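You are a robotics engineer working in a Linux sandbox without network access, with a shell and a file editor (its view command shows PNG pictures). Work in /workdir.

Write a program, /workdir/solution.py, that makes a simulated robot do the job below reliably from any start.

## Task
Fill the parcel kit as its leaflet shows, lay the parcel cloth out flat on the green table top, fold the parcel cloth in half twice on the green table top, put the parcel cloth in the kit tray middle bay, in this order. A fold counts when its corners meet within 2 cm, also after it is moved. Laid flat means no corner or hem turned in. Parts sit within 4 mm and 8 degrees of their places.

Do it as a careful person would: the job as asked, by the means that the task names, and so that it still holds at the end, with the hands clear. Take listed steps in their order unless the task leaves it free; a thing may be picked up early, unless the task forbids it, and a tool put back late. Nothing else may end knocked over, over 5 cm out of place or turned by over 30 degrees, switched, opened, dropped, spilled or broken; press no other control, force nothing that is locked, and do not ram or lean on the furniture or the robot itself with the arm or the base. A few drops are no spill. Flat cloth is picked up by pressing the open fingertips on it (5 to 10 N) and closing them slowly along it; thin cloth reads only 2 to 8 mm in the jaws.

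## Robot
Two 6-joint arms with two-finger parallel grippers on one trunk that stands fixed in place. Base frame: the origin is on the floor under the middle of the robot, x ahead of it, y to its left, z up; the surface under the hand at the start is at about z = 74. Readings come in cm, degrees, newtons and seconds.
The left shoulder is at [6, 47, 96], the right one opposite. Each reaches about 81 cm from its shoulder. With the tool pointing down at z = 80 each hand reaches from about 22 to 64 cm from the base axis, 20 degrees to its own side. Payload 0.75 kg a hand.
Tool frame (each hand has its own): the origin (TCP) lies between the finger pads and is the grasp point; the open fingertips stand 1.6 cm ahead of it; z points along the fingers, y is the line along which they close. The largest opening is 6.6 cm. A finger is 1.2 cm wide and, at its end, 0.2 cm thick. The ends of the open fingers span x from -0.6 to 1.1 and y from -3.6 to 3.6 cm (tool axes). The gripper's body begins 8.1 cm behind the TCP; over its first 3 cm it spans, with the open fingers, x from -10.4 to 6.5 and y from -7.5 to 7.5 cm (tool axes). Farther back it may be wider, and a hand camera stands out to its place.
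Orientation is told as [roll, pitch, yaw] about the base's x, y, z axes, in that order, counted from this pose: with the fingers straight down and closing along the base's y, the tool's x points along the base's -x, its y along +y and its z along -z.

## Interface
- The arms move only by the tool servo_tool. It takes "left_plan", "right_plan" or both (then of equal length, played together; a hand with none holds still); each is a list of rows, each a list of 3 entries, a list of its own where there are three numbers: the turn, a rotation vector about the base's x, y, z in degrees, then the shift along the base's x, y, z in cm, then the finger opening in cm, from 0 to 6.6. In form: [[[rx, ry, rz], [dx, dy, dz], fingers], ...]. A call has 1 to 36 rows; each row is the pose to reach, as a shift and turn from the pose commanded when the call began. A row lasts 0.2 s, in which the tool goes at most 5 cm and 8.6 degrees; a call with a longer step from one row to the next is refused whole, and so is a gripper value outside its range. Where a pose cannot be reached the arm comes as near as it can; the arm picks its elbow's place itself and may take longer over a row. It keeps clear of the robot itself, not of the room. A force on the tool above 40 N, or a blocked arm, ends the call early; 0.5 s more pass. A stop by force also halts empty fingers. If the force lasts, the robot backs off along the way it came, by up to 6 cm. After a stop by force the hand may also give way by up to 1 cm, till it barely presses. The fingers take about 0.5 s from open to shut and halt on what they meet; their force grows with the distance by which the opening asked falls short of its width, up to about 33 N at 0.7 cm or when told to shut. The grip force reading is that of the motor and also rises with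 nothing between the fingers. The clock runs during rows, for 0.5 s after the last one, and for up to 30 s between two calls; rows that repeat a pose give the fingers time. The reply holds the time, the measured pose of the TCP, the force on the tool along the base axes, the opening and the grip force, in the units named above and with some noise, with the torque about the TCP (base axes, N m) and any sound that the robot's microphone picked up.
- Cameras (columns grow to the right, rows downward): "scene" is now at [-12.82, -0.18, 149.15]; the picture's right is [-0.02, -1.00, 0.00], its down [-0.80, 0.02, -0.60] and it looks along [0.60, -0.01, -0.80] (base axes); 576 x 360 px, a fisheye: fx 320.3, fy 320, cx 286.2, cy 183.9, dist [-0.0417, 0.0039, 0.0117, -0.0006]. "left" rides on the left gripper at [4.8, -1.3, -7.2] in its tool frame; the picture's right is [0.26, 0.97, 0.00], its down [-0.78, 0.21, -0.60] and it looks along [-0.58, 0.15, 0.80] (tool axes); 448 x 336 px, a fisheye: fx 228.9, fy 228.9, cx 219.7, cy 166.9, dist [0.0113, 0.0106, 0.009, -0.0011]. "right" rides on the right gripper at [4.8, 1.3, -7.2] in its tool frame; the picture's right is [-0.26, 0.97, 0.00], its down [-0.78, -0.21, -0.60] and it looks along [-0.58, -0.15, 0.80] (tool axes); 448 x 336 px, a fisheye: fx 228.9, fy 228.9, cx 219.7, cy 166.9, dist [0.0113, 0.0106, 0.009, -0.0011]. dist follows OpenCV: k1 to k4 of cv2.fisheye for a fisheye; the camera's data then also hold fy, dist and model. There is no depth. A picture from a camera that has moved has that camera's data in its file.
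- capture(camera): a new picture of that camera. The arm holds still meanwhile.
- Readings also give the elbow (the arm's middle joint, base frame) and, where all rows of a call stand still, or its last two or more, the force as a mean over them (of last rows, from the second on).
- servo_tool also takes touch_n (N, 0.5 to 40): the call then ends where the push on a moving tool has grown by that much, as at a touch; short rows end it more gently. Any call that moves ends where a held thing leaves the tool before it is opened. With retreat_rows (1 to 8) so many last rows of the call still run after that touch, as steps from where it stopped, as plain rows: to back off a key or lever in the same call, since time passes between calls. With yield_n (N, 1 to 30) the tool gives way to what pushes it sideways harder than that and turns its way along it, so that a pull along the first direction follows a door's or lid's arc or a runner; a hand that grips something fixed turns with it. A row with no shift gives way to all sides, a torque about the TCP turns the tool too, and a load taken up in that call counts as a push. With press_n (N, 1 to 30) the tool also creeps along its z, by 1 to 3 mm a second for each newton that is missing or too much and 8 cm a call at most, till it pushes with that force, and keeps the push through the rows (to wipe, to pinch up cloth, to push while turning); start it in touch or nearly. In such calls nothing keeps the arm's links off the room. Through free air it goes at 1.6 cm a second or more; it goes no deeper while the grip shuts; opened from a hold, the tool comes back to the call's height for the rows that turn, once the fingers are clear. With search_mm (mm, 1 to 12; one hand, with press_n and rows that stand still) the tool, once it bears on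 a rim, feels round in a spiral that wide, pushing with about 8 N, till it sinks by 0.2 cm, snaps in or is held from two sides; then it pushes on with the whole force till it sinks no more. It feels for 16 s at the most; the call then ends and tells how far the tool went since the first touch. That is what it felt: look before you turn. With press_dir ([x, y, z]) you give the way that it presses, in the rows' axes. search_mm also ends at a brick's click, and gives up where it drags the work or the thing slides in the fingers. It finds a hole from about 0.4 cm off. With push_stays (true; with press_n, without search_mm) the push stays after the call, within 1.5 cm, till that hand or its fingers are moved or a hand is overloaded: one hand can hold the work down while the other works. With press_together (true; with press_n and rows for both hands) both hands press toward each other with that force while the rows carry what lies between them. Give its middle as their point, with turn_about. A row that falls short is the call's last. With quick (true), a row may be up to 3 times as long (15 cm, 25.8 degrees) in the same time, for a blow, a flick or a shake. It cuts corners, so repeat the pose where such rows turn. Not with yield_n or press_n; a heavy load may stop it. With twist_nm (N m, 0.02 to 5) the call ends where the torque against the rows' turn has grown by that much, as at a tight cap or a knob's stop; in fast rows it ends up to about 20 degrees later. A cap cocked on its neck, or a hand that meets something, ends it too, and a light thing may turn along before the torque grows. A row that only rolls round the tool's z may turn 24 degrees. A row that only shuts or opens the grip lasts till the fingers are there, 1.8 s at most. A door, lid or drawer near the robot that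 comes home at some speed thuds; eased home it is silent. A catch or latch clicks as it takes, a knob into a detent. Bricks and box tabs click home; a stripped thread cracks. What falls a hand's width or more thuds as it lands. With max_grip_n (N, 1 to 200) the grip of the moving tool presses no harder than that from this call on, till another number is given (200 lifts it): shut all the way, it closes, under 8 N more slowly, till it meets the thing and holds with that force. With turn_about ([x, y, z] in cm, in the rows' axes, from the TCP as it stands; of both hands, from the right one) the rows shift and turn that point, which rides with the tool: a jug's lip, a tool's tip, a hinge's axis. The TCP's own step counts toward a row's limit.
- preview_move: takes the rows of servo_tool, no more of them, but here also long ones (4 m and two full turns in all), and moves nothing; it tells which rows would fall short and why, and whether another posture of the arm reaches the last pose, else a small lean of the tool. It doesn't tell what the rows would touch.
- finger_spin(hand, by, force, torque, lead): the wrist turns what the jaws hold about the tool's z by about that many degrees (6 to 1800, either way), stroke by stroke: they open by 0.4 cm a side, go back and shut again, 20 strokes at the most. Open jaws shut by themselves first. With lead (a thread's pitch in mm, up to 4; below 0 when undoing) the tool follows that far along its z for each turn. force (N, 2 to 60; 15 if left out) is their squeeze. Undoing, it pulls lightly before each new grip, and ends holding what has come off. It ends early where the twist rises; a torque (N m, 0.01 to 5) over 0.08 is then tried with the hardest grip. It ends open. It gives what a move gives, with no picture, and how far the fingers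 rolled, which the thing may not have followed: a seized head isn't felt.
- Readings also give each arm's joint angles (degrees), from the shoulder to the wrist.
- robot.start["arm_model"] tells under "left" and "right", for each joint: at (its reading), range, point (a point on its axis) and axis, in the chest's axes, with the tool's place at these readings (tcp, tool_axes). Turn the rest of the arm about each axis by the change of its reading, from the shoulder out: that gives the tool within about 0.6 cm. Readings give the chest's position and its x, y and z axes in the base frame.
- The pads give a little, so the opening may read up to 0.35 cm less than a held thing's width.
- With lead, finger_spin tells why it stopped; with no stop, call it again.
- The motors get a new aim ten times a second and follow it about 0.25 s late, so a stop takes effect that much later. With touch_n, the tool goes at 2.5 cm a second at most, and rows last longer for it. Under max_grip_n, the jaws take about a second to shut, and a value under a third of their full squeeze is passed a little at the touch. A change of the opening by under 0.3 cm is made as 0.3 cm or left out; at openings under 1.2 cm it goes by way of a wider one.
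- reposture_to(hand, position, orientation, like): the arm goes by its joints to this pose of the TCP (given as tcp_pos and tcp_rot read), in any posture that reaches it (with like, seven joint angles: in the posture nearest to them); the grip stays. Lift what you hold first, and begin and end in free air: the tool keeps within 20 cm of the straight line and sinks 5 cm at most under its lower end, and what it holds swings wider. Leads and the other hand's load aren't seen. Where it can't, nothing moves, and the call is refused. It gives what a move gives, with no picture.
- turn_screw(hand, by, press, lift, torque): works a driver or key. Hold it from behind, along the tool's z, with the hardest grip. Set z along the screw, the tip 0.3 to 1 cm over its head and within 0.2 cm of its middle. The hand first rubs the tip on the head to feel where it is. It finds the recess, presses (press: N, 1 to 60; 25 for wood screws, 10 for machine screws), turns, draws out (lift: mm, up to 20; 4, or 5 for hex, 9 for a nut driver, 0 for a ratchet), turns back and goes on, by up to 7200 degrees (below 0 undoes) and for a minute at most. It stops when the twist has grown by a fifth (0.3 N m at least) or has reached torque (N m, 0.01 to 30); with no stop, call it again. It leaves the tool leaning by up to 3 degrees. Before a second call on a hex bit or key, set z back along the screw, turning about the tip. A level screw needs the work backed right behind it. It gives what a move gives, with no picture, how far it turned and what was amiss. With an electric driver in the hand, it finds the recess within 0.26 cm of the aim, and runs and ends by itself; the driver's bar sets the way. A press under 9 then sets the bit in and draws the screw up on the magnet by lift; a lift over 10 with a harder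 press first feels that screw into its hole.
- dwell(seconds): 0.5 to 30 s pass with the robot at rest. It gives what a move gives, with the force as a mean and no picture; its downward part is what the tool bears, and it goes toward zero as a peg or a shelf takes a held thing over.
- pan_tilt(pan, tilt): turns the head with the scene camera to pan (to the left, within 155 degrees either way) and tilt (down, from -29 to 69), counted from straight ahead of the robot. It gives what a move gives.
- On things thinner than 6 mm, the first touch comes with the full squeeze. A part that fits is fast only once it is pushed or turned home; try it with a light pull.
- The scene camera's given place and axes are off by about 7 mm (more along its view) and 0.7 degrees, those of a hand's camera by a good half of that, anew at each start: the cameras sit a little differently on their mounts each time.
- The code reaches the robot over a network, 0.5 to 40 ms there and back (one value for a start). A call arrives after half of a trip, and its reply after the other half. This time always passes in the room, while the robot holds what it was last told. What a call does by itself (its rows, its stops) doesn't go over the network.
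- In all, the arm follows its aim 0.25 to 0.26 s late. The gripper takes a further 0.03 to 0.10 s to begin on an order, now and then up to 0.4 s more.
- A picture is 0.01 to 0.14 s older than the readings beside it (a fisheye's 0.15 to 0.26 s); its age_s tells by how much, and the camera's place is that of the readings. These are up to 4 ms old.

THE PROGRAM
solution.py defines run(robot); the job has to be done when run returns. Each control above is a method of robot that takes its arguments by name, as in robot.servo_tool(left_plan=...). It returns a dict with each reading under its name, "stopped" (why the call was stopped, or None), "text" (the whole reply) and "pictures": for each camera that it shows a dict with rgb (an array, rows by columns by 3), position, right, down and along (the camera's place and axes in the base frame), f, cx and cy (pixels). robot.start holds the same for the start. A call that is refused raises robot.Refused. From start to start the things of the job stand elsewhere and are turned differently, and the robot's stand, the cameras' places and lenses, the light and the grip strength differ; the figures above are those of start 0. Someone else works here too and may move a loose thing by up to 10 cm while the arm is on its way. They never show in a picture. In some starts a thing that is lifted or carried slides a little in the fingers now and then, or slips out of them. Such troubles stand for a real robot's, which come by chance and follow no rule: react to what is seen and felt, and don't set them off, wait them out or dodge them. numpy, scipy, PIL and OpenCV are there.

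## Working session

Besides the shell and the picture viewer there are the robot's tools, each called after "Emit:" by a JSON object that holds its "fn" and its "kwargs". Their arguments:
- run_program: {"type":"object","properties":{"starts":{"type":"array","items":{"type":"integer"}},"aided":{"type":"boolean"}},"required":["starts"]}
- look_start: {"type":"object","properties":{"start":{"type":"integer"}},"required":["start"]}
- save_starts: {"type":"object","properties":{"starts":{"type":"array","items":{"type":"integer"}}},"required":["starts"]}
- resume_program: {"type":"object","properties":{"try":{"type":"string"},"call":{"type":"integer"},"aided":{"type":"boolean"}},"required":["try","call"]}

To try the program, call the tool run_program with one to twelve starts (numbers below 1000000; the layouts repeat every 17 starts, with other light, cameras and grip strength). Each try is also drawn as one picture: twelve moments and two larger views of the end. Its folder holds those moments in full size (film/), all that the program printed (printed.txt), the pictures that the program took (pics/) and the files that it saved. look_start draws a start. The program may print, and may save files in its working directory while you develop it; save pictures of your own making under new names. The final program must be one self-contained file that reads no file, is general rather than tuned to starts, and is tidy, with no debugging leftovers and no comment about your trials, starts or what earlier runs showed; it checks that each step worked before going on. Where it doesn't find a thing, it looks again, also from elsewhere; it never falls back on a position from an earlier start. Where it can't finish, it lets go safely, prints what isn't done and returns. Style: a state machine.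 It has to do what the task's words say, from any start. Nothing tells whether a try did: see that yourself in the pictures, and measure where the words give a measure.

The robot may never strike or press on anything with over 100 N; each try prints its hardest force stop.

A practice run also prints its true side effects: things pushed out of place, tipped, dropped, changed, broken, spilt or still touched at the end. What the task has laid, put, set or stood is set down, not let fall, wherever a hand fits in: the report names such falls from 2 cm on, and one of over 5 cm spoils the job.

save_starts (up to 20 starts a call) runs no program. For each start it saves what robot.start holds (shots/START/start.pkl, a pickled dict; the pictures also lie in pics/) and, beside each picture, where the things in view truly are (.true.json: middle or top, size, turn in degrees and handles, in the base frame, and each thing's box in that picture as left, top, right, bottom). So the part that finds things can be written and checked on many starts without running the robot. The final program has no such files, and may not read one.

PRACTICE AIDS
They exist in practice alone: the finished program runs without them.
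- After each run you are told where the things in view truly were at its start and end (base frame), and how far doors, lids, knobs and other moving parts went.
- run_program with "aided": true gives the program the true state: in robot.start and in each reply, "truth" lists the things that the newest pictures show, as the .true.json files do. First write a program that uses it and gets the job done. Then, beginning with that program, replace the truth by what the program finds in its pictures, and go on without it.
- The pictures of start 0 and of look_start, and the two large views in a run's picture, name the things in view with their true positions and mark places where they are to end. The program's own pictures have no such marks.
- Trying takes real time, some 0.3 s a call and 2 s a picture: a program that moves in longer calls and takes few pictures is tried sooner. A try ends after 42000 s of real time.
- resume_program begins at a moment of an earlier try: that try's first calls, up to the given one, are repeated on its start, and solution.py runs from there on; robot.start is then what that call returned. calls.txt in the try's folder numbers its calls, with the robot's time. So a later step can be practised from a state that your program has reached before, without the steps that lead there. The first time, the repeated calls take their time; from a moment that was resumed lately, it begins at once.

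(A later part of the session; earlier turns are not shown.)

```bash
cd /workdir; head -c 29000 src/h_cloth.py
```

```text
# ---------------------------------------------------------------- laying out, folding and stowing the cloth

class Cloth:
    """Spreads the cloth by its corners, folds it twice, and lays it in the tray.

    It is folded from far to near, then from right to left, so its four corners end at the near left.
    """

    SIZES = ((SHORT, LONG), (LONG, SHORT / 2), (LONG / 2, SHORT / 2))
    DUTIES = ("the cloth is not laid flat", "its first fold is not made", "its second fold is not made",
              "it is not in the middle bay")

    def __init__(self, rig, finder):
        self.rig, self.finder = rig, finder
        self.hands = Hands(rig, finder.cloth)
        self.outline = self.expected = self.tail = self.pinched = self.closed = None
        self.spans, self.remedies = [], []
        self.rounds = self.diagonal = self.folds = self.slides = self.stage = 0

    @property
    def board(self):
        """Where the leaflet begins, behind the place for the cloth."""
        return apply(self.finder.leaflet.T, [[0, -LEAFLET.WIDTH / 2, 0], [0, 8, 0]])[:, 0].min()

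    @property
    def wall(self):
        """Where the tray begins, to the right of the place for the cloth."""
        return apply(self.finder.tray.T, TRAY.pieces()[0])[:, 1].max()

    @property
    def place(self):
        """Where the middle of the flat cloth is to lie."""
        front = self.finder.front
        near = np.clip(front + 0.45 * (self.board - front - SHORT), front + 0.4, max(23, front + 3))
        return on_table((near + SHORT / 2, max(9.3, self.wall + 26)))

    # ------------------------------------------------------------ looking

    def picture(self, arm=None):
        view = self.rig.picture(arm)
        for thing in (self.finder.leaflet, self.finder.tray):
            for piece in thing.shape.pieces():
                view.hide(apply(thing.T, piece), 2)
        dbg.view(self, view)  # DBG
        return view

    def seen(self, *views):
        return Outline(views, self.finder.front, right=min(-48, self.finder.tray.T[1, 3] - 14))

    def expect(self, middle, one, other):
        """Notes a rectangle as the place where the cloth should now be."""
        shares = mesh(*[np.linspace(-0.54, 0.54, 7)] * 2)
        points = (middle + shares[np.abs(shares).max(1) > 0.5] @ (one, other))[:, :2]
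        self.expected = np.maximum(points, (self.finder.front + 0.8, -np.inf))

    def look(self):
        """Looks at the cloth from both sides, and again wherever its border was hidden."""
        rig, finder = self.rig, self.finder
        points, self.expected = self.expected, None
        for arm in rig.arms:
            arm.grip = OPEN
        if points is None:
            rig.park(*rig.arms)
            finder.overview()
            points = self.seen(self.picture()).rim[::10]
        middle, views = points.mean(0), []
        wanted = {arm: points[np.sign(arm.shoulder[1]) * (points - middle)[:, 1] > -3] for arm in rig.arms}
        for distance in (36, 30, 38):
            goals = {arm: rig.viewpoint(arm, on_table((own.min(0) + own.max(0)) / 2), distance,
                                        pitches=(-15, -30, -45, 0), points=on_table(own)) for arm, own in wanted.items()}
            goals = {arm: T for arm, T in goals.items() if T is not None}
            crowded = len(goals) == 2 and apart(*(arm.balls(T, OPEN) for arm, T in goals.items())) < 4
            for group in [{arm: T} for arm, T in goals.items()] if crowded else [goals]:
                rig.go_all(({rig.other(arm): rig.other(arm).park for arm in group} if crowded else {}) | group)
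                views += [self.picture(arm) for arm in group]
            scene = self.picture()
            self.outline = self.seen(scene, *views)
            hidden = self.outline.rim[~self.outline.sure]
            if len(hidden) < 12:
                break
            hidden = hidden[norm(hidden - hidden[len(hidden) // 2]) < 15]
            wanted = {min(rig.arms, key=lambda arm: norm(arm.shoulder[:2] - hidden.mean(0))): hidden}
        finder.cloth.shape, finder.cloth.T = Heap(self.outline.chart, self.outline.mask), np.eye(4)
        dbg.outline(self, [scene] + views)  # DBG

    def approach(self, grabs, poses):
        """Brings the hands over their pinches, makes sure that the cloth still lies as it did, and gives their views."""
        self.hands.hover({arm: shifted(T, -grabs[arm].draw) for arm, T in poses.items()},
                         {arm: grab.opening for arm, grab in grabs.items()})
        views = {arm: self.picture(arm) for arm in grabs}
        inner = on_table(self.outline.chart.xy[cv2.erode(np.uint8(self.outline.mask), np.ones((7, 7))) > 0], 0.15)
        gone = Outline.STEP ** 2 * max((view.sees(inner) & (sample(view.covered(), view.pixel(inner)) < 0.2)).sum()
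                                       for view in views.values())
        log('gone', gone)  # DBG
        if gone > 15:
            raise Retry("the cloth has been moved")
        return views

    def offset(self, view, ear, reach):
        """How far from an ear's supposed tip the view shows its outermost edges to meet; nothing, if not within reach."""
        try:
            now = Outline([view], self.finder.front, ear.tip)
        except Retry:
            return np.zeros(3)
        axes = np.array([ear.along, ear.across])
        rim, tip = (on_table(now.rim[now.sure]) - ear.tip) @ axes.T, np.zeros(2)
        for radius in (reach + 3, 4.5):
            near = rim[norm(rim - tip) < radius]
            if len(near) < 20:
                return np.zeros(3)
            tip = np.percentile(near, 10, axis=0)
        log('offset', ear.tip[:2], tip, len(near), norm(near - tip).min())  # DBG
        return tip @ axes * (norm(tip) < reach and norm(near - tip).min() < 1.8)

    def inspect(self):
        """Tells the step that the cloth is ready for."""
        self.look()
        leeway = np.clip((len(self.remedies) - 4) / 8, 0, 1)
        margins = ((1.3, 1.3 + 0.7 * leeway, 1.2 + 0.4 * leeway, 1.1 + 0.8 * leeway), (2.4, 3.5, 2.5), (2.8, 3.5, 2.5))
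        fault = self.outline.fault(self.SIZES[self.folds], *margins[self.folds])
        fault = dbg.verdict(self, fault)  # DBG
        if not fault:
            self.stage = self.folds + 1
            return ("fold", "fold over", "stow")[self.folds]
        print(f"the cloth is not {'folded well' if self.folds else 'flat'} yet: {fault}")
        self.folds = self.slides = self.stage = 0
        self.remedies.append(self.remedy(margins[0][-1]))
        return self.remedies[-1]

    def remedy(self, chamfer):
        """The next step towards a flat cloth, of whose corners only so much may be missing."""
        outline, since = self.outline, list(itertools.takewhile(lambda step: step != "spread", self.remedies[::-1]))
        if not self.remedies:
            return "draw out"
        if (since[:1] == ["pull"] and len(since) > 1 and since[1] != "draw out" and since.count("untuck") < 3
                and outline.chamfers(outline.quad()).max() > chamfer and not outline.fault(self.SIZES[0], 2.2, 3.0, 2.0)):
            return "untuck"
        log('frame', outline.frame(), outline.area / LONG / SHORT)  # DBG
        if since[:4] != ["pull"] * 4 and outline.area > 0.45 * LONG * SHORT and outline.frame()[0] < 10:
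            return "pull"
        return "spread"

    # ------------------------------------------------------------ spreading

    def draw_out(self):
        """Drags the heap's near lobes apart and towards the robot, which bares the corners that lie in them."""
        hands, points = self.hands, self.outline.chart.xy[self.outline.mask]
        for kind, near, aside in itertools.product((Grab, Touch), (max(29, self.finder.front + 9), 34), (0, -4)):
            ends = on_table((near, max(5 + aside, self.wall + 24))) + np.outer((1, -1), 17 * Y)
            grabs = {}
            for arm, outward, end in zip(self.rig.arms, (150, -127), ends):
                reach = points @ turn(2, outward)[:2, 0]
                start = on_table(points[reach > reach.max() - 3].mean(0))
                way = start + np.array([(0, 0, 0), (0.15, 0.35, 0), (0.35, 0.7, 0), (0.65, 0.92, 0), (1, 1, 0)]) * (end - start)
                grabs[arm] = kind.skid(way, heading(way - arm.shoulder) + 90, 1.8, 30)
            cost, plan = hands.plan(grabs)
            log('draw way', [g.point[:2] for g in grabs.values()], ends[:, :2].tolist(), cost)  # DBG
            if plan:
                self.approach(grabs, plan[0])
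                hands.drag(plan, 7)
                self.expect(ends.mean(0) + 11 * X, 28 * X, 38 * Y)
                return "inspect"
        return "spread"

    def taut(self, indices, scores, middle, axes, inset):
        """The ways of two fingertips that stand so far inside opposite corners, and draw them to their places."""
        outline, starts, ends = self.outline, [], []
        for k in (self.diagonal, self.diagonal + 2):
            back = inset + 1.2 * (scores[k] < 0.2)
            starts.append(outline.foothold(indices[k] + (-1) ** k * int(back / outline.STEP), inset))
            back = np.sqrt(max(norm(starts[-1][:2] - outline.rim[indices[k]]) ** 2 - inset ** 2, inset ** 2))
            over = dbg.V.get('over', 0.9)
            ends.append(middle + (((-1, -1), (1, -1), (1, 1), (-1, 1))[k]
                                  * (np.array((LONG, SHORT)) * (0.5 + over / 50) - (back, inset))) @ axes)
        shares, (first, last) = np.linspace(0, 1, 4), ((a - b) / 2 for a, b in (starts, ends))
        halves = (turn(2, shares * wrap(heading(last) - heading(first))) @ unit(first)
                  * np.linspace(norm(first), norm(last), 4)[:, None])
        middles = np.linspace(np.mean(starts, 0), np.mean(ends, 0), 4)
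        return sorted((middles + halves, middles - halves), key=lambda way: -way[:, 1].sum())

    def pull(self):
        """Presses the fingertips on two opposite corners, and draws the diagonal between them taut."""
        hands, (_, indices, scores) = self.hands, self.outline.frame()
        tips = on_table(self.outline.rim[indices])
        yaw = heading((-1, 1, 1, -1) @ tips)
        axes = turn(2, yaw + np.clip(wrap(90 - yaw, 180), -40, 40)).T[:2]
        self.diagonal = 1 - self.diagonal if self.remedies[-2] == "pull" else norm(tips[:2] - tips[2:]).argmin()
        if len(self.remedies) == 2: self.diagonal = dbg.V.get('first', self.diagonal)  # DBG
        for inset, aside in itertools.product((1.6, 2.6, 3.6), (0, -2.5, 2.5)):
            ways = self.taut(indices, scores, self.place + aside * Y, axes, inset)
            grabs = {arm: Touch.skid(way, np.full(4, heading(way.mean(0) - arm.shoulder) + 90), 0, 15)
                     for arm, way in zip(self.rig.arms, ways)}
            cost, plan = hands.plan(grabs)
            log('pull way', self.diagonal, inset, aside, [way[[0, -1], :2].tolist() for way in ways], cost, plan and [list(plan[k].values()) for k in (0, -1)])  # DBG
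            if plan:
                self.approach(grabs, plan[0])
                hands.drag(plan, dbg.V.get('pull force', 6))
                dbg.status('pulled')  # DBG
                self.tail = None
                self.expect(self.place + aside * Y, LONG * axes[0], SHORT * axes[1])
                return "inspect"
        self.remedies.append("spread")
        return "spread"

    def untuck(self):
        """Lifts the cloth behind its worst corner, so that this hangs free, and lays it back trailing."""
        hands, quad = self.hands, self.outline.quad()
        chamfers = self.outline.chamfers(quad)
        tip, inward, depth = quad[chamfers.argmax()], bisectors(quad)[chamfers.argmax()], np.clip(2 * chamfers.max() + 2.5, 5, 9)
        grab, landing = (Grab(tip + share * depth * inward, heading(inward) + 90, 4.5, slack=15) for share in (1, 1.7))
        grab.stops = [*(grab.point + np.array([(0, 1), (0.3, 0.6)]) @ (depth * inward, (depth + 1) * Z)), landing]
        grab.spins = np.zeros(3)
        for arm in sorted(self.rig.arms, key=lambda arm: hands.ease(arm, grab)):
            cost, plan = hands.plan({arm: grab})
            log('untuck way', arm.name, tip[:2], chamfers, cost)  # DBG
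            if plan:
                self.approach({arm: grab}, plan[0])
                hands.take({arm: grab}, plan[0], 0.12)
                hands.lay({arm: landing}, plan[1:])
                self.expected = self.outline.rim[::10]
                return "inspect"
        self.remedies.append("spread")
        return "spread"

    def pairs(self):
        """Pairs of corners, the most promising first: those that look most like the ends of a long hem."""
        found, last = [], np.array(self.spans[-2:])
        short = 0.25 if self.spans and last[-1] < 32.5 else 1.0 if len(last) == 2 and (abs(last - 36) < 4).all() else 0.6
        for a, b in itertools.combinations(self.outline.corners()[:7], 2):
            share, angle = self.outline.between(a.point, b.point), abs(wrap(a.inward - b.inward))
            adjacent, long = expit(28 * (0.39 - share)), expit(60 * share - 0.06 * angle - 10)
            value = 0.1 + adjacent * (long + short * (1 - long))
            for corner in (a, b):
                value *= np.interp(corner.score, (0, 0.1, 0.2, 0.4, 0.55), (0.3, 0.45, 0.7, 1.1, 1.25))
                if self.tail is not None and (corner.point - self.outline.middle) @ self.tail > 4:
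                    value *= 1.25
            if self.tail is not None and last[-1] >= 40:
                value *= 1 if sum(norm(self.pinched - corner.point).min() < 8 for corner in (a, b)) == 1 else 0.1
            if 17 < norm(b.point - a.point) < LONG + 2.5:
                found.append((value, a, b))
        return sorted(found, key=lambda entry: -entry[0])

    @staticmethod
    def corner_grab(corner):
        return Grab(corner.point + 2.3 * turn(2, corner.inward)[:, 0], corner.inward + 90, 4.4,
                    slack=30 if corner.score > 0.2 else 45)

    def lift_plan(self, corners):
        """The grabs that bring two corners up side by side, and to which side the cloth will trail from them."""
        left, right = self.rig.arms
        grabs = {arm: self.corner_grab(corner) for arm, corner in corners.items()}
        line, middle = grabs[left].point - grabs[right].point, (grabs[left].point + grabs[right].point) / 2
        body = sum(c.score * turn(2, c.inward)[:, 0] for c in corners.values()) + 0.02 * (self.outline.middle - middle)
        sense, swivel = np.sign(np.cross(body, line)[2]), wrap(90 - heading(line))
        shares = np.array([0, 0.33, 0.66, 1])
        centres = middle + shares[:, None] * (on_table((36, 6)) - middle) + (7 + 25 * shares[:, None]) * Z
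        for arm, side in ((left, 1), (right, -1)):
            spin = np.clip(wrap(90 - 90 * sense - 45 * side * sense - corners[arm].inward - swivel), -50, 50)
            grabs[arm].stops = [*(centres + side * 0.46 * turn(2, shares * swivel) @ line),
                                on_table((35 - 12 * sense, 9 + 18 * side), 1)]
            grabs[arm].spins = np.r_[shares, 1] * (swivel + spin)
        return grabs, sense

    def choose(self):
        """The best pair of corners that the hands can take: grabs, plan and side; None if there is none."""
        left, right = self.rig.arms
        pairs, ease, options = self.pairs(), {}, []
        least = 0.18 if norm(self.outline.middle - on_table((36, 5))) > 13 else 0
        for value, a, b in pairs:
            for corners in ({left: a, right: b}, {left: b, right: a}):
                for key in corners.items():
                    if key not in ease:
                        ease[key] = self.hands.ease(key[0], self.corner_grab(key[1]))
                if unit(corners[left].point - corners[right].point)[1] > -0.45 and value > least * pairs[0][0]:
                    options.append((sum(ease[key] for key in corners.items()) / 6 - np.log(value), corners))
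        for cost, corners in sorted(options, key=lambda entry: entry[0])[:6]:
            if np.isfinite(cost):
                grabs, sense = self.lift_plan(corners)
                effort, plan = self.hands.plan(grabs)
                log('pair', cost, effort, sense, [(a.name, c.point[:2], c.inward, c.score) for a, c in corners.items()])  # DBG
                if plan:
                    return grabs, plan, sense
        return None

    def hang(self, tips):
        """How far the cloth hangs down between the hands."""
        view, drops = self.picture(), np.arange(45, 15, -0.5)
        points = np.linspace(*tips, 15)[:, None] - drops[:, None] * Z
        covered = (sample(view.covered(), view.pixel(points)) * view.sees(points)).mean(0) > 0.25
        log('hang', drops[covered.argmax()], covered.any())  # DBG
        return np.clip(drops[covered.argmax()] - 1 if covered.any() else SHORT - 3, 24, LONG - 3)

    def spread(self):
        """Lifts two corners, stretches the cloth between them and lays it down trailing."""
        hands = self.hands
        self.rounds += 1
        choice = self.choose()
        if not choice or self.rounds % 8 == 0:
            return "fetch"
        grabs, plan, sense = choice
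        self.approach(grabs, plan[0])
        hands.take(grabs, plan[0], 0.12)
        self.finder.cloth.T = None
        hands.carry(plan[1:-1], 2.5)
        self.lay_out(hands.stretch(plan[-2]), sense)
        return "inspect"

    def lay_out(self, span, sense):
        """Lays down the cloth that hangs between the hands, trailing from them along x with this sense."""
        rig, hands, front = self.rig, self.hands, self.finder.front
        sides = dict(zip(rig.arms, (Y, -Y)))
        length = SHORT - 3 if span < 40 else 23.0
        if span <= 32.5:
            hands.carry(hands.onward({arm: [on_table((35, 4), 44) + span / 2 * side] for arm, side in sides.items()}), 2.5)
            length = self.hang([apply(arm.tcp, PAD) for arm in rig.arms])
        depth = min(length + 3, SHORT)
        least = front + (1.3 if front < 20 else 2.5)
        near = np.clip(self.board - SHORT - 4.4, least, max(23, least)) + (SHORT - depth) / 2
        drag = np.clip(self.board - 0.5 - near - depth if sense > 0 else near - 17.8, 2.0, 5)
        for smoothing, back, aside in itertools.product((True, False), (0, 1.5, 3.5), (0, -2.5, 3)):
            middle = on_table((near + depth / 2, max(9.3 if span > 32.5 else 6, self.wall + 8 + span / 2) + aside))
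            end = middle - sense * (depth / 2 - 3 - back) * X
            way = trailing(end, sense * X, length, drag, length + 3 - depth)
            way = way if smoothing else np.vstack([way, end + 0.8 * Z])
            landings = {arm: Grab(end + span / 2 * side, upright_yaw(arm.tcp) + 90, 4.6, slack=30)
                        for arm, side in sides.items() if smoothing}
            plan = hands.onward({arm: [*(way + span / 2 * side), *([landings[arm]] if smoothing else [])]
                                 for arm, side in sides.items()})
            if plan:
                break
        log('lay', span, sense, near, length, smoothing, back, aside, plan and list(plan[-1].values()))  # DBG
        if landings:
            hands.lay(landings, plan)
        else:
            hands.carry(plan)
            hands.release(rig.arms)
        self.tail, self.pinched = sense * X, end + np.outer((0.5, -0.5), span * Y)
        self.spans.append(span)
        self.expect(middle, X * depth, Y * max(span + 6, 34))

    def fetch(self):
        """Brings the cloth within reach of both hands, or shakes it up, by taking it with one."""
        hands, options = self.hands, []
        middle, shake = self.outline.middle, self.rounds % 8 == 0
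        for corner, arm in itertools.product(self.outline.corners()[:7], self.rig.arms):
            grab = self.corner_grab(corner)
            lead = unit(on_table((36, 3)) - middle)
            end = on_table((36, 3), 1) + 9 * lead
            grab.stops = [grab.point + 6 * Z, *([on_table((33, 3 - 8 * arm.sign), 44)] * shake), end + 6 * Z, end]
            grab.spins = np.zeros(len(grab.stops))
            options.append((hands.ease(arm, grab) / 3 - 3 * unit(corner.point - middle) @ lead - corner.score, arm, grab))
        for _, arm, grab in sorted(options, key=lambda entry: entry[0])[:6]:
            plan = hands.plan({arm: grab})[1]
            if plan:
                log('fetch', arm.name, grab.point, grab.stops[-1])  # DBG
                self.approach({arm: grab}, plan[0])
                hands.take({arm: grab}, plan[0], 0.12)
                self.finder.cloth.T = self.tail = None
                hands.carry(plan[1:], 2.5)
                hands.release([arm])
                return "inspect"
        raise Retry("no hand reaches the cloth")

    def put_down(self):
        """After a mishap: lowers what the hands still hold onto the middle of the table, and frees them."""
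        rig, hands = self.rig, self.hands
        arms, self.expected = hands.holding, None
        for arm in rig.arms:
            if arm not in arms:
                rig.fingers({arm: max(arm.width, 3.0)})
                rig.rise(arm)
        if len(arms) == 1:
            rig.park(rig.other(arms[0]))
        tips = np.array([apply(arm.tcp, PAD) for arm in arms])
        if arms and (tips[:, 2].max() > TABLE + 4 or tips[:, 1].max() < self.wall):
            middle, height = tips.mean(0), tips[:, 2].max() - TABLE
            offsets = (tips - middle) * (1, 1, 0)
            offsets *= 15 / max(15, norm(offsets[0]))
            lifts = [on_table(middle, 36), on_table((38, 2), 36)] * int(middle[1] < self.wall + 5)
            for x, y in ((29, 6), (33, 9), (27, 0), (36, 3)):
                way = np.array((lifts or [on_table((42, y), min(height, 36))])
                               + [on_table((x + 7, y), min(height, 36) / 2 + 1), on_table((x, y), 1)])
                plan = hands.onward({arm: way + offset for arm, offset in zip(arms, offsets)})
                if plan:
                    hands.carry(plan)
                    break
            self.tail = None
        if arms:
            hands.release(arms)

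    # ------------------------------------------------------------ folding

    def crease_grabs(self, ends, way, lift):
        """The grabs that lift the cloth by the crease between its ends, and take the crease's middle along a way."""
        across, grabs = unit(ends[0] - ends[1]), {}
        swivel, half = wrap(90 - heading(across)), norm(ends[0] - ends[1]) / 2 - 2.6
        for arm, sense in zip(self.rig.arms, (1, -1)):
            grab = grabs[arm] = Grab(ends.mean(0) + sense * half * across, heading(across) + 90, 4.5)
            middle = ends.mean(0) + lift * Z
            grab.stops = np.vstack([middle + sense * half * across, (middle + way[0]) / 2 + sense * half * turn(2, swivel / 2) @ across,
                                    way + sense * half * Y])
            grab.spins = swivel * np.r_[0, 0.5, np.ones(len(way))]
        return grabs

    def fold(self):
        """Pinches the cloth at both ends of the crease, lifts it so that it hangs double, and lays it down trailing."""
        hands, quad, hang = self.hands, self.outline.quad(), SHORT / 2 - 2.2
        middles = (quad + np.roll(quad, -1, 0)) / 2
        ends = max((middles[::2], middles[1::2]), key=lambda ends: norm(ends[0] - ends[1]))
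        for x, y in itertools.product((0, 1.5, -1.5), (13.5, 11.5)):
            tips = on_table((max(29.5, self.finder.front + 6.5) + x, y))
            grabs = self.crease_grabs(ends[np.argsort(-ends[:, 1])], grazing(tips, hang, tips[0] - 20.5), hang + 5.5)
            cost, plan = hands.plan(grabs)
            log('fold way', ends[:, :2].round(1).tolist(), tips[:2], cost)  # DBG
            if plan:
                break
        else:
            print("the hands do not reach the crease")
            self.remedies.append("pull" if self.remedies[-2:] != ["pull"] * 2 else "spread")
            return self.remedies[-1]
        self.approach(grabs, plan[0])
        dbg.status('before fold')  # DBG
        hands.take(grabs, plan[0], 0.12)
        dbg.quick(self, 'f-taken')  # DBG
        self.finder.cloth.T = self.tail = None
        hands.carry(plan[1:4], 2.0)
        self.rig.call("dwell", seconds=0.5)
        dbg.quick(self, 'f-hanging')  # DBG
        hands.carry(plan[4:6], 1.5)
        dbg.quick(self, 'f-grazed')  # DBG
        hands.carry(plan[6:], 1.5)
        dbg.quick(self, 'f-landed')  # DBG
        hands.loosen(grabs, 3.0, 0.1 * Z, 2.5 * (X + Z))
        dbg.quick(self, 'f-released')  # DBG
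        self.expect(tips + SHORT / 4 * X, SHORT / 2 * X, LONG * Y)
        self.folds = 1
        return "inspect"

    def fold_over(self):
        """Lifts the strip's right end with both hands, and turns it over onto the left end, which it draws near."""
        rig, hands, quad = self.rig, self.hands, self.outline.quad()
        start, end = (row[np.argsort(row[:, 0])] for row in np.split(quad[np.argsort(quad[:, 1])], 2))
        along = unit(end[1] - start[1])
        across = np.cross(along, Z)
        ears = {rig.left: Ear(start[0], along, across, 0, (-0.6, 1.5)), rig.right: Ear(start[1], along, -across, 0, (-0.6, 1.6))}
        grabs = {arm: ear.pinch(4.7, 1.2) for arm, ear in ears.items()}
        arc = np.array([(-22.5, 22), (-18.5, 19), (-9, 13), (-3, 5.5), (0, 1.5)]) @ (along, Z)
        for y in max(5, self.wall + 24.5) + np.array([0, 1.5, -1.5]):
            move = (y - grabs[rig.left].shut[1]) * along
            for grab in grabs.values():
                grab.stops, grab.spins = grab.shut + np.vstack([3 * along + 6 * Z, move + arc]), np.zeros(6)
            cost, plan = hands.plan(grabs)
            log('fold over way', start[:, :2].round(1).tolist(), y, cost, plan and list(plan[0].values()))  # DBG
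            if plan:
                break
        else:
            print("the hands do not reach the end of the folded cloth")
            self.folds = 0
            return "spread"
        views = self.approach(grabs, plan[0])
        poses = {arm: shifted(T, self.offset(views[arm], ears[arm], 2.5)) for arm, T in plan[0].items()}
        dbg.quick(self, 'before')  # DBG
        hands.take(grabs, poses, 0.24, {rig.left: 0.62})
        dbg.quick(self, 'taken', rig.left)  # DBG
        self.finder.cloth.T = None
        hands.carry(plan[1:-1], 2.2)
        tail = Ear(start[0] + move + 7.7 * along, -along, across, 0, (0, 0))
        corner = tail.tip + self.offset(self.picture(rig.left), tail, 4)
        dbg.quick(self, 'aim', None, corner)  # DBG
        pads = {arm: apply(arm.tcp, PAD) * (1, 1, 0) for arm in grabs}
        goal = on_table(corner - 3.65 * along + 1.9 * across, 1.5) - pads[rig.left]
        hands.carry(hands.onward({arm: [pad + goal + 1.5 * Z, pad + goal] for arm, pad in pads.items()}), 1.0)
        hands.loosen(grabs, 2.4, 1.2 * along, along + 3 * Z)
        dbg.quick(self, 'folded', rig.left)  # DBG
        self.expect(corner - LONG / 4 * along + SHORT / 4 * across, LONG / 2 * along, SHORT / 2 * across)
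        self.folds, self.closed = 2, -along
        rig.slide(rig.right, shifted(rig.right.tcp, 4 * Z - 14 * Y))
        for margin in (norm(start[1] - start[0]) - 1.9, 1.9):
            grab = Ear(corner + 0.4 * Z, -along, across, 0, (-0.35, margin)).pinch(OPEN, -2)
            plan = hands.onward({rig.left: [grab]})
            log('wipe', margin, plan and list(plan[0].values()), plan and rig.clearance(rig.left, plan[0][rig.left][None], OPEN, [self.finder.cloth]))  # DBG
            if plan:
                hands.wipe({rig.left: grab}, plan[0])
                dbg.quick(self, 'wiped')  # DBG
        return "inspect"

    # ------------------------------------------------------------ stowing

    def packet(self):
        """The packet's corners, the middle of its closed edge, and the direction in which that edge faces."""
        quad = self.outline.quad()
        middles = (quad + np.roll(quad, -1, 0)) / 2
        k = (unit(middles - quad.mean(0)) @ self.closed).argmax()
        self.closed = unit(middles[k] - middles[k - 2])
        return quad, middles[k], self.closed

    def bay(self):
        """The middle of the tray on the table, and the direction along its bays towards the robot."""
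        T = self.finder.tray.T
        return on_table(pos(T)), -np.sign(T[0, 0]) * T[:3, 0]

    def lane(self, quad, goal, swivel):
        """The places of the packet's middle, and its turns, on a smooth way to the goal between tray and leaflet."""
        tray, leaflet, middle = self.finder.tray, self.finder.leaflet, quad.mean(0)
        rim = np.vstack(np.linspace(quad, np.roll(quad, 1, 0), 9)) - middle
        gate = (apply(tray.T, TRAY.half) + apply(leaflet.T, -LEAFLET.WIDTH / 2 * Y)) / 2
        marks = np.array([middle, *[gate, on_table((goal[0], self.wall))] * int(middle[1] > self.wall), goal])
        arcs = np.r_[0, np.cumsum(norm(np.diff(marks[:, :2], axis=0)))]
        shares = np.linspace(0, 1, 3 + 2 * int(arcs[-1] / 8))
        way = np.array([*(np.interp(shares *
```

```bash
cd /workdir; tail -c 5200 src/h_cloth.py; cat src/z_job.py; cat dev/e13.py; cat dev/build.py
```

```text
       gate = (apply(tray.T, TRAY.half) + apply(leaflet.T, -LEAFLET.WIDTH / 2 * Y)) / 2
        marks = np.array([middle, *[gate, on_table((goal[0], self.wall))] * int(middle[1] > self.wall), goal])
        arcs = np.r_[0, np.cumsum(norm(np.diff(marks[:, :2], axis=0)))]
        shares = np.linspace(0, 1, 3 + 2 * int(arcs[-1] / 8))
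        way = np.array([*(np.interp(shares * arcs[-1], arcs, marks[:, k]) for k in (0, 1)), swivel * shares]).T

        def misfit(inner):
            way[1:-1] = inner.reshape(-1, 3)
            swept, steps = apply(pose(on_table(way, 1), turn(2, way[:, 2])), rim), np.diff(way, axis=0) * (1, 1, 0.2)
            gaps = np.minimum(box_distance(apply(inv(tray.T), swept)[..., :2], TRAY.half[:2]), leaflet.distance(swept))
            return np.r_[0.4 * steps.ravel(), np.diff(steps, axis=0).ravel(), np.maximum(3.5 - gaps, 0).ravel()]

        misfit(least_squares(misfit, way[1:-1].flatten(), max_nfev=30).x)
        gap = 3.5 - misfit(way[1:-1].copy())[6 * len(way) - 9:].max()  # DBG
        dbg.V['gap'] = gap  # DBG
        return on_table(way[::2]), way[::2, 2]

    def slide(self):
        """Slides the packet round the tray to behind its far wall, turning its closed edge towards the middle bay."""
        hands, arm = self.hands, self.rig.right
        (quad, edge, closed), (centre, inward) = self.packet(), self.bay()
        middle, swivel = quad.mean(0), wrap(heading(inward) - heading(closed))
        goal = centre - (16.4 + norm(edge - middle)) * inward
        way, spins = self.lane(quad, goal, swivel)
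        grab = Grab.skid(way + turn(2, spins) @ (2.2 * np.cross(Z, closed)), heading(closed) + 90 + spins, 6.0)
        cost, plan = hands.plan({arm: grab})
        log('slide way', middle[:2], swivel, 'gap', dbg.V['gap'], np.c_[way[:, :2], spins].round(0).tolist(), cost)  # DBG
        if not plan:
            raise Retry("the right hand cannot slide the packet")
        self.approach({arm: grab}, plan[0])
        dbg.quick(self, 'before slide')  # DBG
        hands.drag(plan, 7)
        dbg.quick(self, 'slid')  # DBG
        self.closed, self.slides = inward, self.slides + 1
        self.expect(goal, LONG / 2 * inward, SHORT / 2 * np.cross(Z, inward))
        return "inspect"

    def stow(self):
        """Pinches the packet's closed edge, and tows it over the far wall into the middle bay."""
        rig, hands, finder, arm = self.rig, self.hands, self.finder, self.rig.right
        finder.follow(finder.tray, rig.picture())
        (quad, edge, closed), (centre, inward) = self.packet(), self.bay()
        side, swivel = np.cross(Z, inward), wrap(heading(inward) - heading(closed))
        beyond, aside = (centre - edge) @ inward, (quad.mean(0) - centre) @ side
        log('packet', beyond, aside, swivel)  # DBG
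        if abs(beyond - 17.4) > 2.2 + self.slides / 4 or max(abs(aside), abs(swivel) / 7) > 1 + self.slides / 2:
            return "slide"
        grab = Ear(edge, -closed, np.cross(Z, closed), 0, (-0.65, 0)).pinch(5.5, 1.2)
        way = np.array([(-13, 7.5), (-6, 7), (0, 5.5), (4, 3.8), (11.3 - grab.opening + 0.5, 1.8)]) @ (inward, Z)
        if 'tow' in dbg.V: way = np.array(dbg.V['tow']) @ (inward, Z)  # DBG
        grab.stops, grab.spins = np.vstack([grab.shut + 1.5 * inward + 6 * Z, centre + way]), swivel * np.r_[0, np.ones(5)]
        cost, plan = hands.plan({arm: grab})
        log('stow way', edge[:2], cost, plan and [plan[0][arm], plan[-1][arm]])  # DBG
        if not plan:
            raise Retry("the right hand cannot tow the packet into the tray")
        self.approach({arm: grab}, plan[0])
        dbg.quick(self, 's-before')  # DBG
        hands.take({arm: grab}, plan[0], 0.28)
        dbg.quick(self, 's-taken', arm)  # DBG
        finder.cloth.T = None
        hands.carry(plan[1:3], 1.5)
        dbg.scene(self, 's-raised')  # DBG
        hands.carry(plan[3:5], 1.5)
        dbg.scene(self, 's-half')  # DBG
        hands.carry(plan[5:], 1.5)
        dbg.quick(self, 's-landed', arm)  # DBG
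        hands.loosen([arm], 3.0, 1.2 * inward + 0.3 * Z, 3.5 * Z)
        dbg.quick(self, 's-opened')  # DBG
        return "check"

    def check(self):
        """Looks whether the packet lies in the middle bay, inside its walls."""
        rig, tray = self.rig, self.finder.tray
        floor = apply(tray.T, mesh(np.linspace(-7, 7, 15), np.linspace(-5, 5, 11), [TRAY.FLOOR + 1]))
        walls = apply(tray.T, TRAY.lines[np.abs(TRAY.lines[:, 1]) < 10, :3])
        rig.right.grip = OPEN
        goal = rig.viewpoint(rig.right, pos(tray.T), 28, pitches=(-30, -15, -45, 0), points=walls)
        if goal is not None:
            rig.go(rig.right, goal)
        view = rig.picture(rig.right)
        filled, covered = ((sample(view.share("cloth", "white", "tinted"), view.pixel(points)) > 0.5)[view.sees(points)]
                           for points in (floor, walls))
        log('check', filled.sum(), len(filled), covered.sum(), len(covered)); dbg.view(self, view, 'check'); dbg.quick(self, 'stowed')  # DBG
        if filled.sum() < 0.4 * len(filled) + 1:
            raise Retry("the packet is not in the middle bay")
        self.stage = len(self.DUTIES)
        return "finish"
# ---------------------------------------------------------------- the job

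class Job:
    """The state machine. Each state gives the name of the next one."""

    PATIENCE = {"kit": 20, "cloth": 46}

    def __init__(self, robot):
        self.rig = Rig(robot)
        self.finder = Finder(self.rig)
        self.kit = Kit(self.rig, self.finder)
        self.cloth = Cloth(self.rig, self.finder)
        self.calibrated = False
        self.views = []

    @property
    def carrier(self):
        return next((arm for arm in self.rig.arms[::-1] if arm.load), None)

    @property
    def progress(self):
        return sum(slot.thing is not None for slot in self.kit.slots) + self.cloth.stage

    def wake(self):
        rig = self.rig
        rig.call("pan_tilt", pan=-3, tilt=52)
        rig.must({arm: arm.line(arm.tcp, pose(pos(arm.tcp) * (0, 1, 0) + (28, 0, 106), DOWN)) for arm in rig.arms})
        rig.park(*rig.arms)
        return "calibrate"

    def calibrate(self):
        self.finder.overview()
        snap('scene', self.finder.scene)  # DBG
        self.views = self.finder.calibrate()
        self.calibrated = True
        return "survey"

    def survey(self):
        self.finder.look_around(self.views)
        for t in self.finder.parts: log(t.shape.name, t.T, dbg.truth(t) if t.T is not None else '')  # DBG
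        self.views = []
        return "take"

    def take(self):
        return self.kit.take() if self.kit.slot else "inspect"

    def pass_on(self):
        self.kit.pass_block()
        return "seat"

    def set_down(self):
        self.kit.set_down(self.carrier)
        return "take"

    def seat(self):
        self.kit.seat()
        return "take"

    def inspect(self):
        return self.cloth.inspect()

    def draw_out(self):
        return self.cloth.draw_out()

    def spread(self):
        return self.cloth.spread()

    def pull(self):
        return self.cloth.pull()

    def untuck(self):
        return self.cloth.untuck()

    def fetch(self):
        return self.cloth.fetch()

    def fold(self):
        return self.cloth.fold()

    def fold_over(self):
        return self.cloth.fold_over()

    def slide(self):
        return self.cloth.slide()

    def stow(self):
        return self.cloth.stow()

    def check(self):
        return self.cloth.check()

    def regain(self):
        """Lays down whatever of the cloth the hands still hold."""
        self.cloth.put_down()
        return "inspect"

    def recover(self):
        """Frees the hands, looks at everything anew, and goes back to the step that is due."""
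        rig, finder, kit = self.rig, self.finder, self.kit
        for arm in rig.arms[::-1]:
            if arm.load and not holds(arm, arm.load.shape):
                if rig.other(arm).load is None:
                    arm.load.T = arm.tcp @ arm.held
                    finder.lose(arm.load)
                arm.load = None
        if rig.left.load and rig.right.load:
            kit.let_go(rig.left, OPEN, 8)
        for arm in rig.arms:
            if not arm.load and arm.grip < 1:
                rig.fingers({arm: OPEN})
            rig.rise(arm)
        if not self.calibrated:
            rig.park(*rig.arms)
            return "calibrate"
        if not self.carrier:
            kit.check_slot()
        rig.park(*rig.arms)
        tray = finder.tray.T
        finder.refresh(finder.overview())
        snap('recover', finder.scene)  # DBG
        if not self.carrier:
            finder.look_around([finder.scene], (False, True), finder.trace)
            return "take"
        arm, thing = self.carrier, self.carrier.load
        moved = norm(pos(finder.tray.T) - pos(tray)) > 1
        crowded = kit.staging(arm, thing, arm.held, kit.free_spots(thing))[1] is None
        if thing.standing and thing.shape is kit.slot.shape and (moved or crowded):
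            return "seat" if arm is rig.right else "pass on" if isinstance(thing.shape, Block) else "set down"
        return "set down"

    def give_up(self):
        """Puts down what the hands hold, and tells what is left to do."""
        left = [f"the {slot.shape.name} is not in its place" for slot in self.kit.slots if not slot.thing]
        print("Not done:", "; ".join(left + list(Cloth.DUTIES[self.cloth.stage:])))
        for arm in self.rig.arms[::-1]:
            if arm.load:
                self.kit.abandon(arm)
        if not self.kit.slot:
            self.cloth.put_down()
        return "finish"

    def finish(self):
        for arm in self.rig.arms:
            self.rig.rise(arm)
        self.rig.park(*self.rig.arms)
        return "done"

    STATES = {"wake": wake, "calibrate": calibrate, "survey": survey, "take": take, "pass on": pass_on,
              "set down": set_down, "seat": seat, "recover": recover, "inspect": inspect, "draw out": draw_out,
              "pull": pull, "untuck": untuck, "spread": spread, "fetch": fetch, "fold": fold, "fold over": fold_over,
              "slide": slide, "stow": stow, "check": check, "regain": regain, "give up": give_up, "finish": finish}

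    def run(self, state="wake"):
        best, idle = self.progress, 0
        while state != "done":
            dbg.mark(self, state, globals())  # DBG
            try:
                state = self.STATES[state](self)
            except Retry as problem:
                print(f"{state}: {problem}")
                log('RETRY', problem)  # DBG
                state = {"give up": "finish", "finish": "done"}.get(state, "recover" if self.kit.slot else "regain")
            best, idle = max(best, self.progress), 0 if self.progress > best else idle + 1
            if idle >= self.PATIENCE["kit" if self.kit.slot else "cloth"] and state not in ("give up", "finish", "done"):
                state = "give up"


def run(robot):
    if (again := dbg.resumed(robot, globals())): return again[0].run(again[1])  # DBG
    Job(robot).run()
# ---- dev: full aided run with variants
import os, time, traceback, json
def bias(job):
    A, B = [], []
    for t in job.finder.parts:
        c = [np.array(u['centre']) for u in dbg.STATE.get('truth') or [] if u['name'] == t.shape.name]
        if t.T is not None and c:
            c = min(c, key=lambda p: norm(p - t.middle))
            if norm(c - t.middle) < 2.5: A.append(c[:2]); B.append(t.middle[:2])
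    if len(A) > 3:
        A, B = np.array(A), np.array(B); a, b = A - A.mean(0), B - B.mean(0)
        ang = np.degrees(np.arctan2((a[:, 0] * b[:, 1] - a[:, 1] * b[:, 0]).sum(), (a * b).sum()))
        R = turn(2, ang); dbg.BIAS[0] = pose(np.r_[B.mean(0), 0] - R @ np.r_[A.mean(0), 0], R); log('BIAS', len(A), ang, B.mean(0) - A.mean(0))
def ticket():
    "a number that no other start of this run has drawn"
    d = '/workdir/dev/tickets/' + os.path.basename(os.getcwd())[:3]; os.makedirs(d, exist_ok=True)
    for k in range(99):
        try: os.close(os.open(f'{d}/{k}', os.O_CREAT | os.O_EXCL)); return k
        except FileExistsError: pass

TOWS = [[(-13, 7.5), (-6, 7), (0, 5.5), (4, 3.8), (6.3, 1.8)], [(-13, 7), (-8, 5.5), (-3, 2.6), (2, 1.6), (6.3, 1.6)],
        [(-13, 9), (-7, 10.5), (-1, 9.5), (4, 5), (6.3, 1.8)]]
def variant(k):
    return {'first': k % 2, 'tow': TOWS[k // 2 % 3]}
def survey(job):
    n = job.survey(); bias(job); return n
CAP = 108
def run(robot):
    job, T0 = Job(robot), time.time()
    V = variant(ticket()); dbg.V.update({'quick': 1, 'keep': 1, 'go on': 1, 'trace': 1, 'veto': 3} | V); log('XP VARIANT', V)
    def wrap_state(name, f):
        def g(job):
            late = (time.time() - T0) / 60 - CAP
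            if late > 0 and name not in ('finish', 'check', 'stow') or name == 'spread' and late > -22 or name in ('pull', 'untuck') and late > -12:
                log('TIME UP'); dbg.status('end'); return 'done'
            try:
                n = f(job); log('did', name, 'min', (time.time() - T0) / 60)
                return n
            except Retry:
                if name == 'check': log('XP failed', traceback.format_exc()[-200:]); return 'finish'
                raise
            except Exception as e:
                log('EXCEPTION', traceback.format_exc()); raise Retry('EXCEPTION ' + repr(e)[:80])
        return g
    Job.STATES = {k: wrap_state(k, f) for k, f in (Job.STATES | {'survey': survey}).items()}
    Job.PATIENCE = {'kit': 14, 'cloth': 46}; job.run(); log('REAL MIN', (time.time() - T0) / 60, 'cpu', time.process_time())
import glob,sys,re
# usage: build.py [final | driver.py]
src=''.join(open(f).read() for f in sorted(glob.glob('/workdir/src/*.py')))
open('/workdir/dev/lib.py','w').write(src)
a=sys.argv[1] if len(sys.argv)>1 else None
if a=='final': src=''.join(l for l in src.splitlines(True) if not l.rstrip().endswith('# DBG'))
elif a and a!='dev': src+='\n\n'+open(a).read()
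if a: open('/workdir/solution.py','w').write(src)
```

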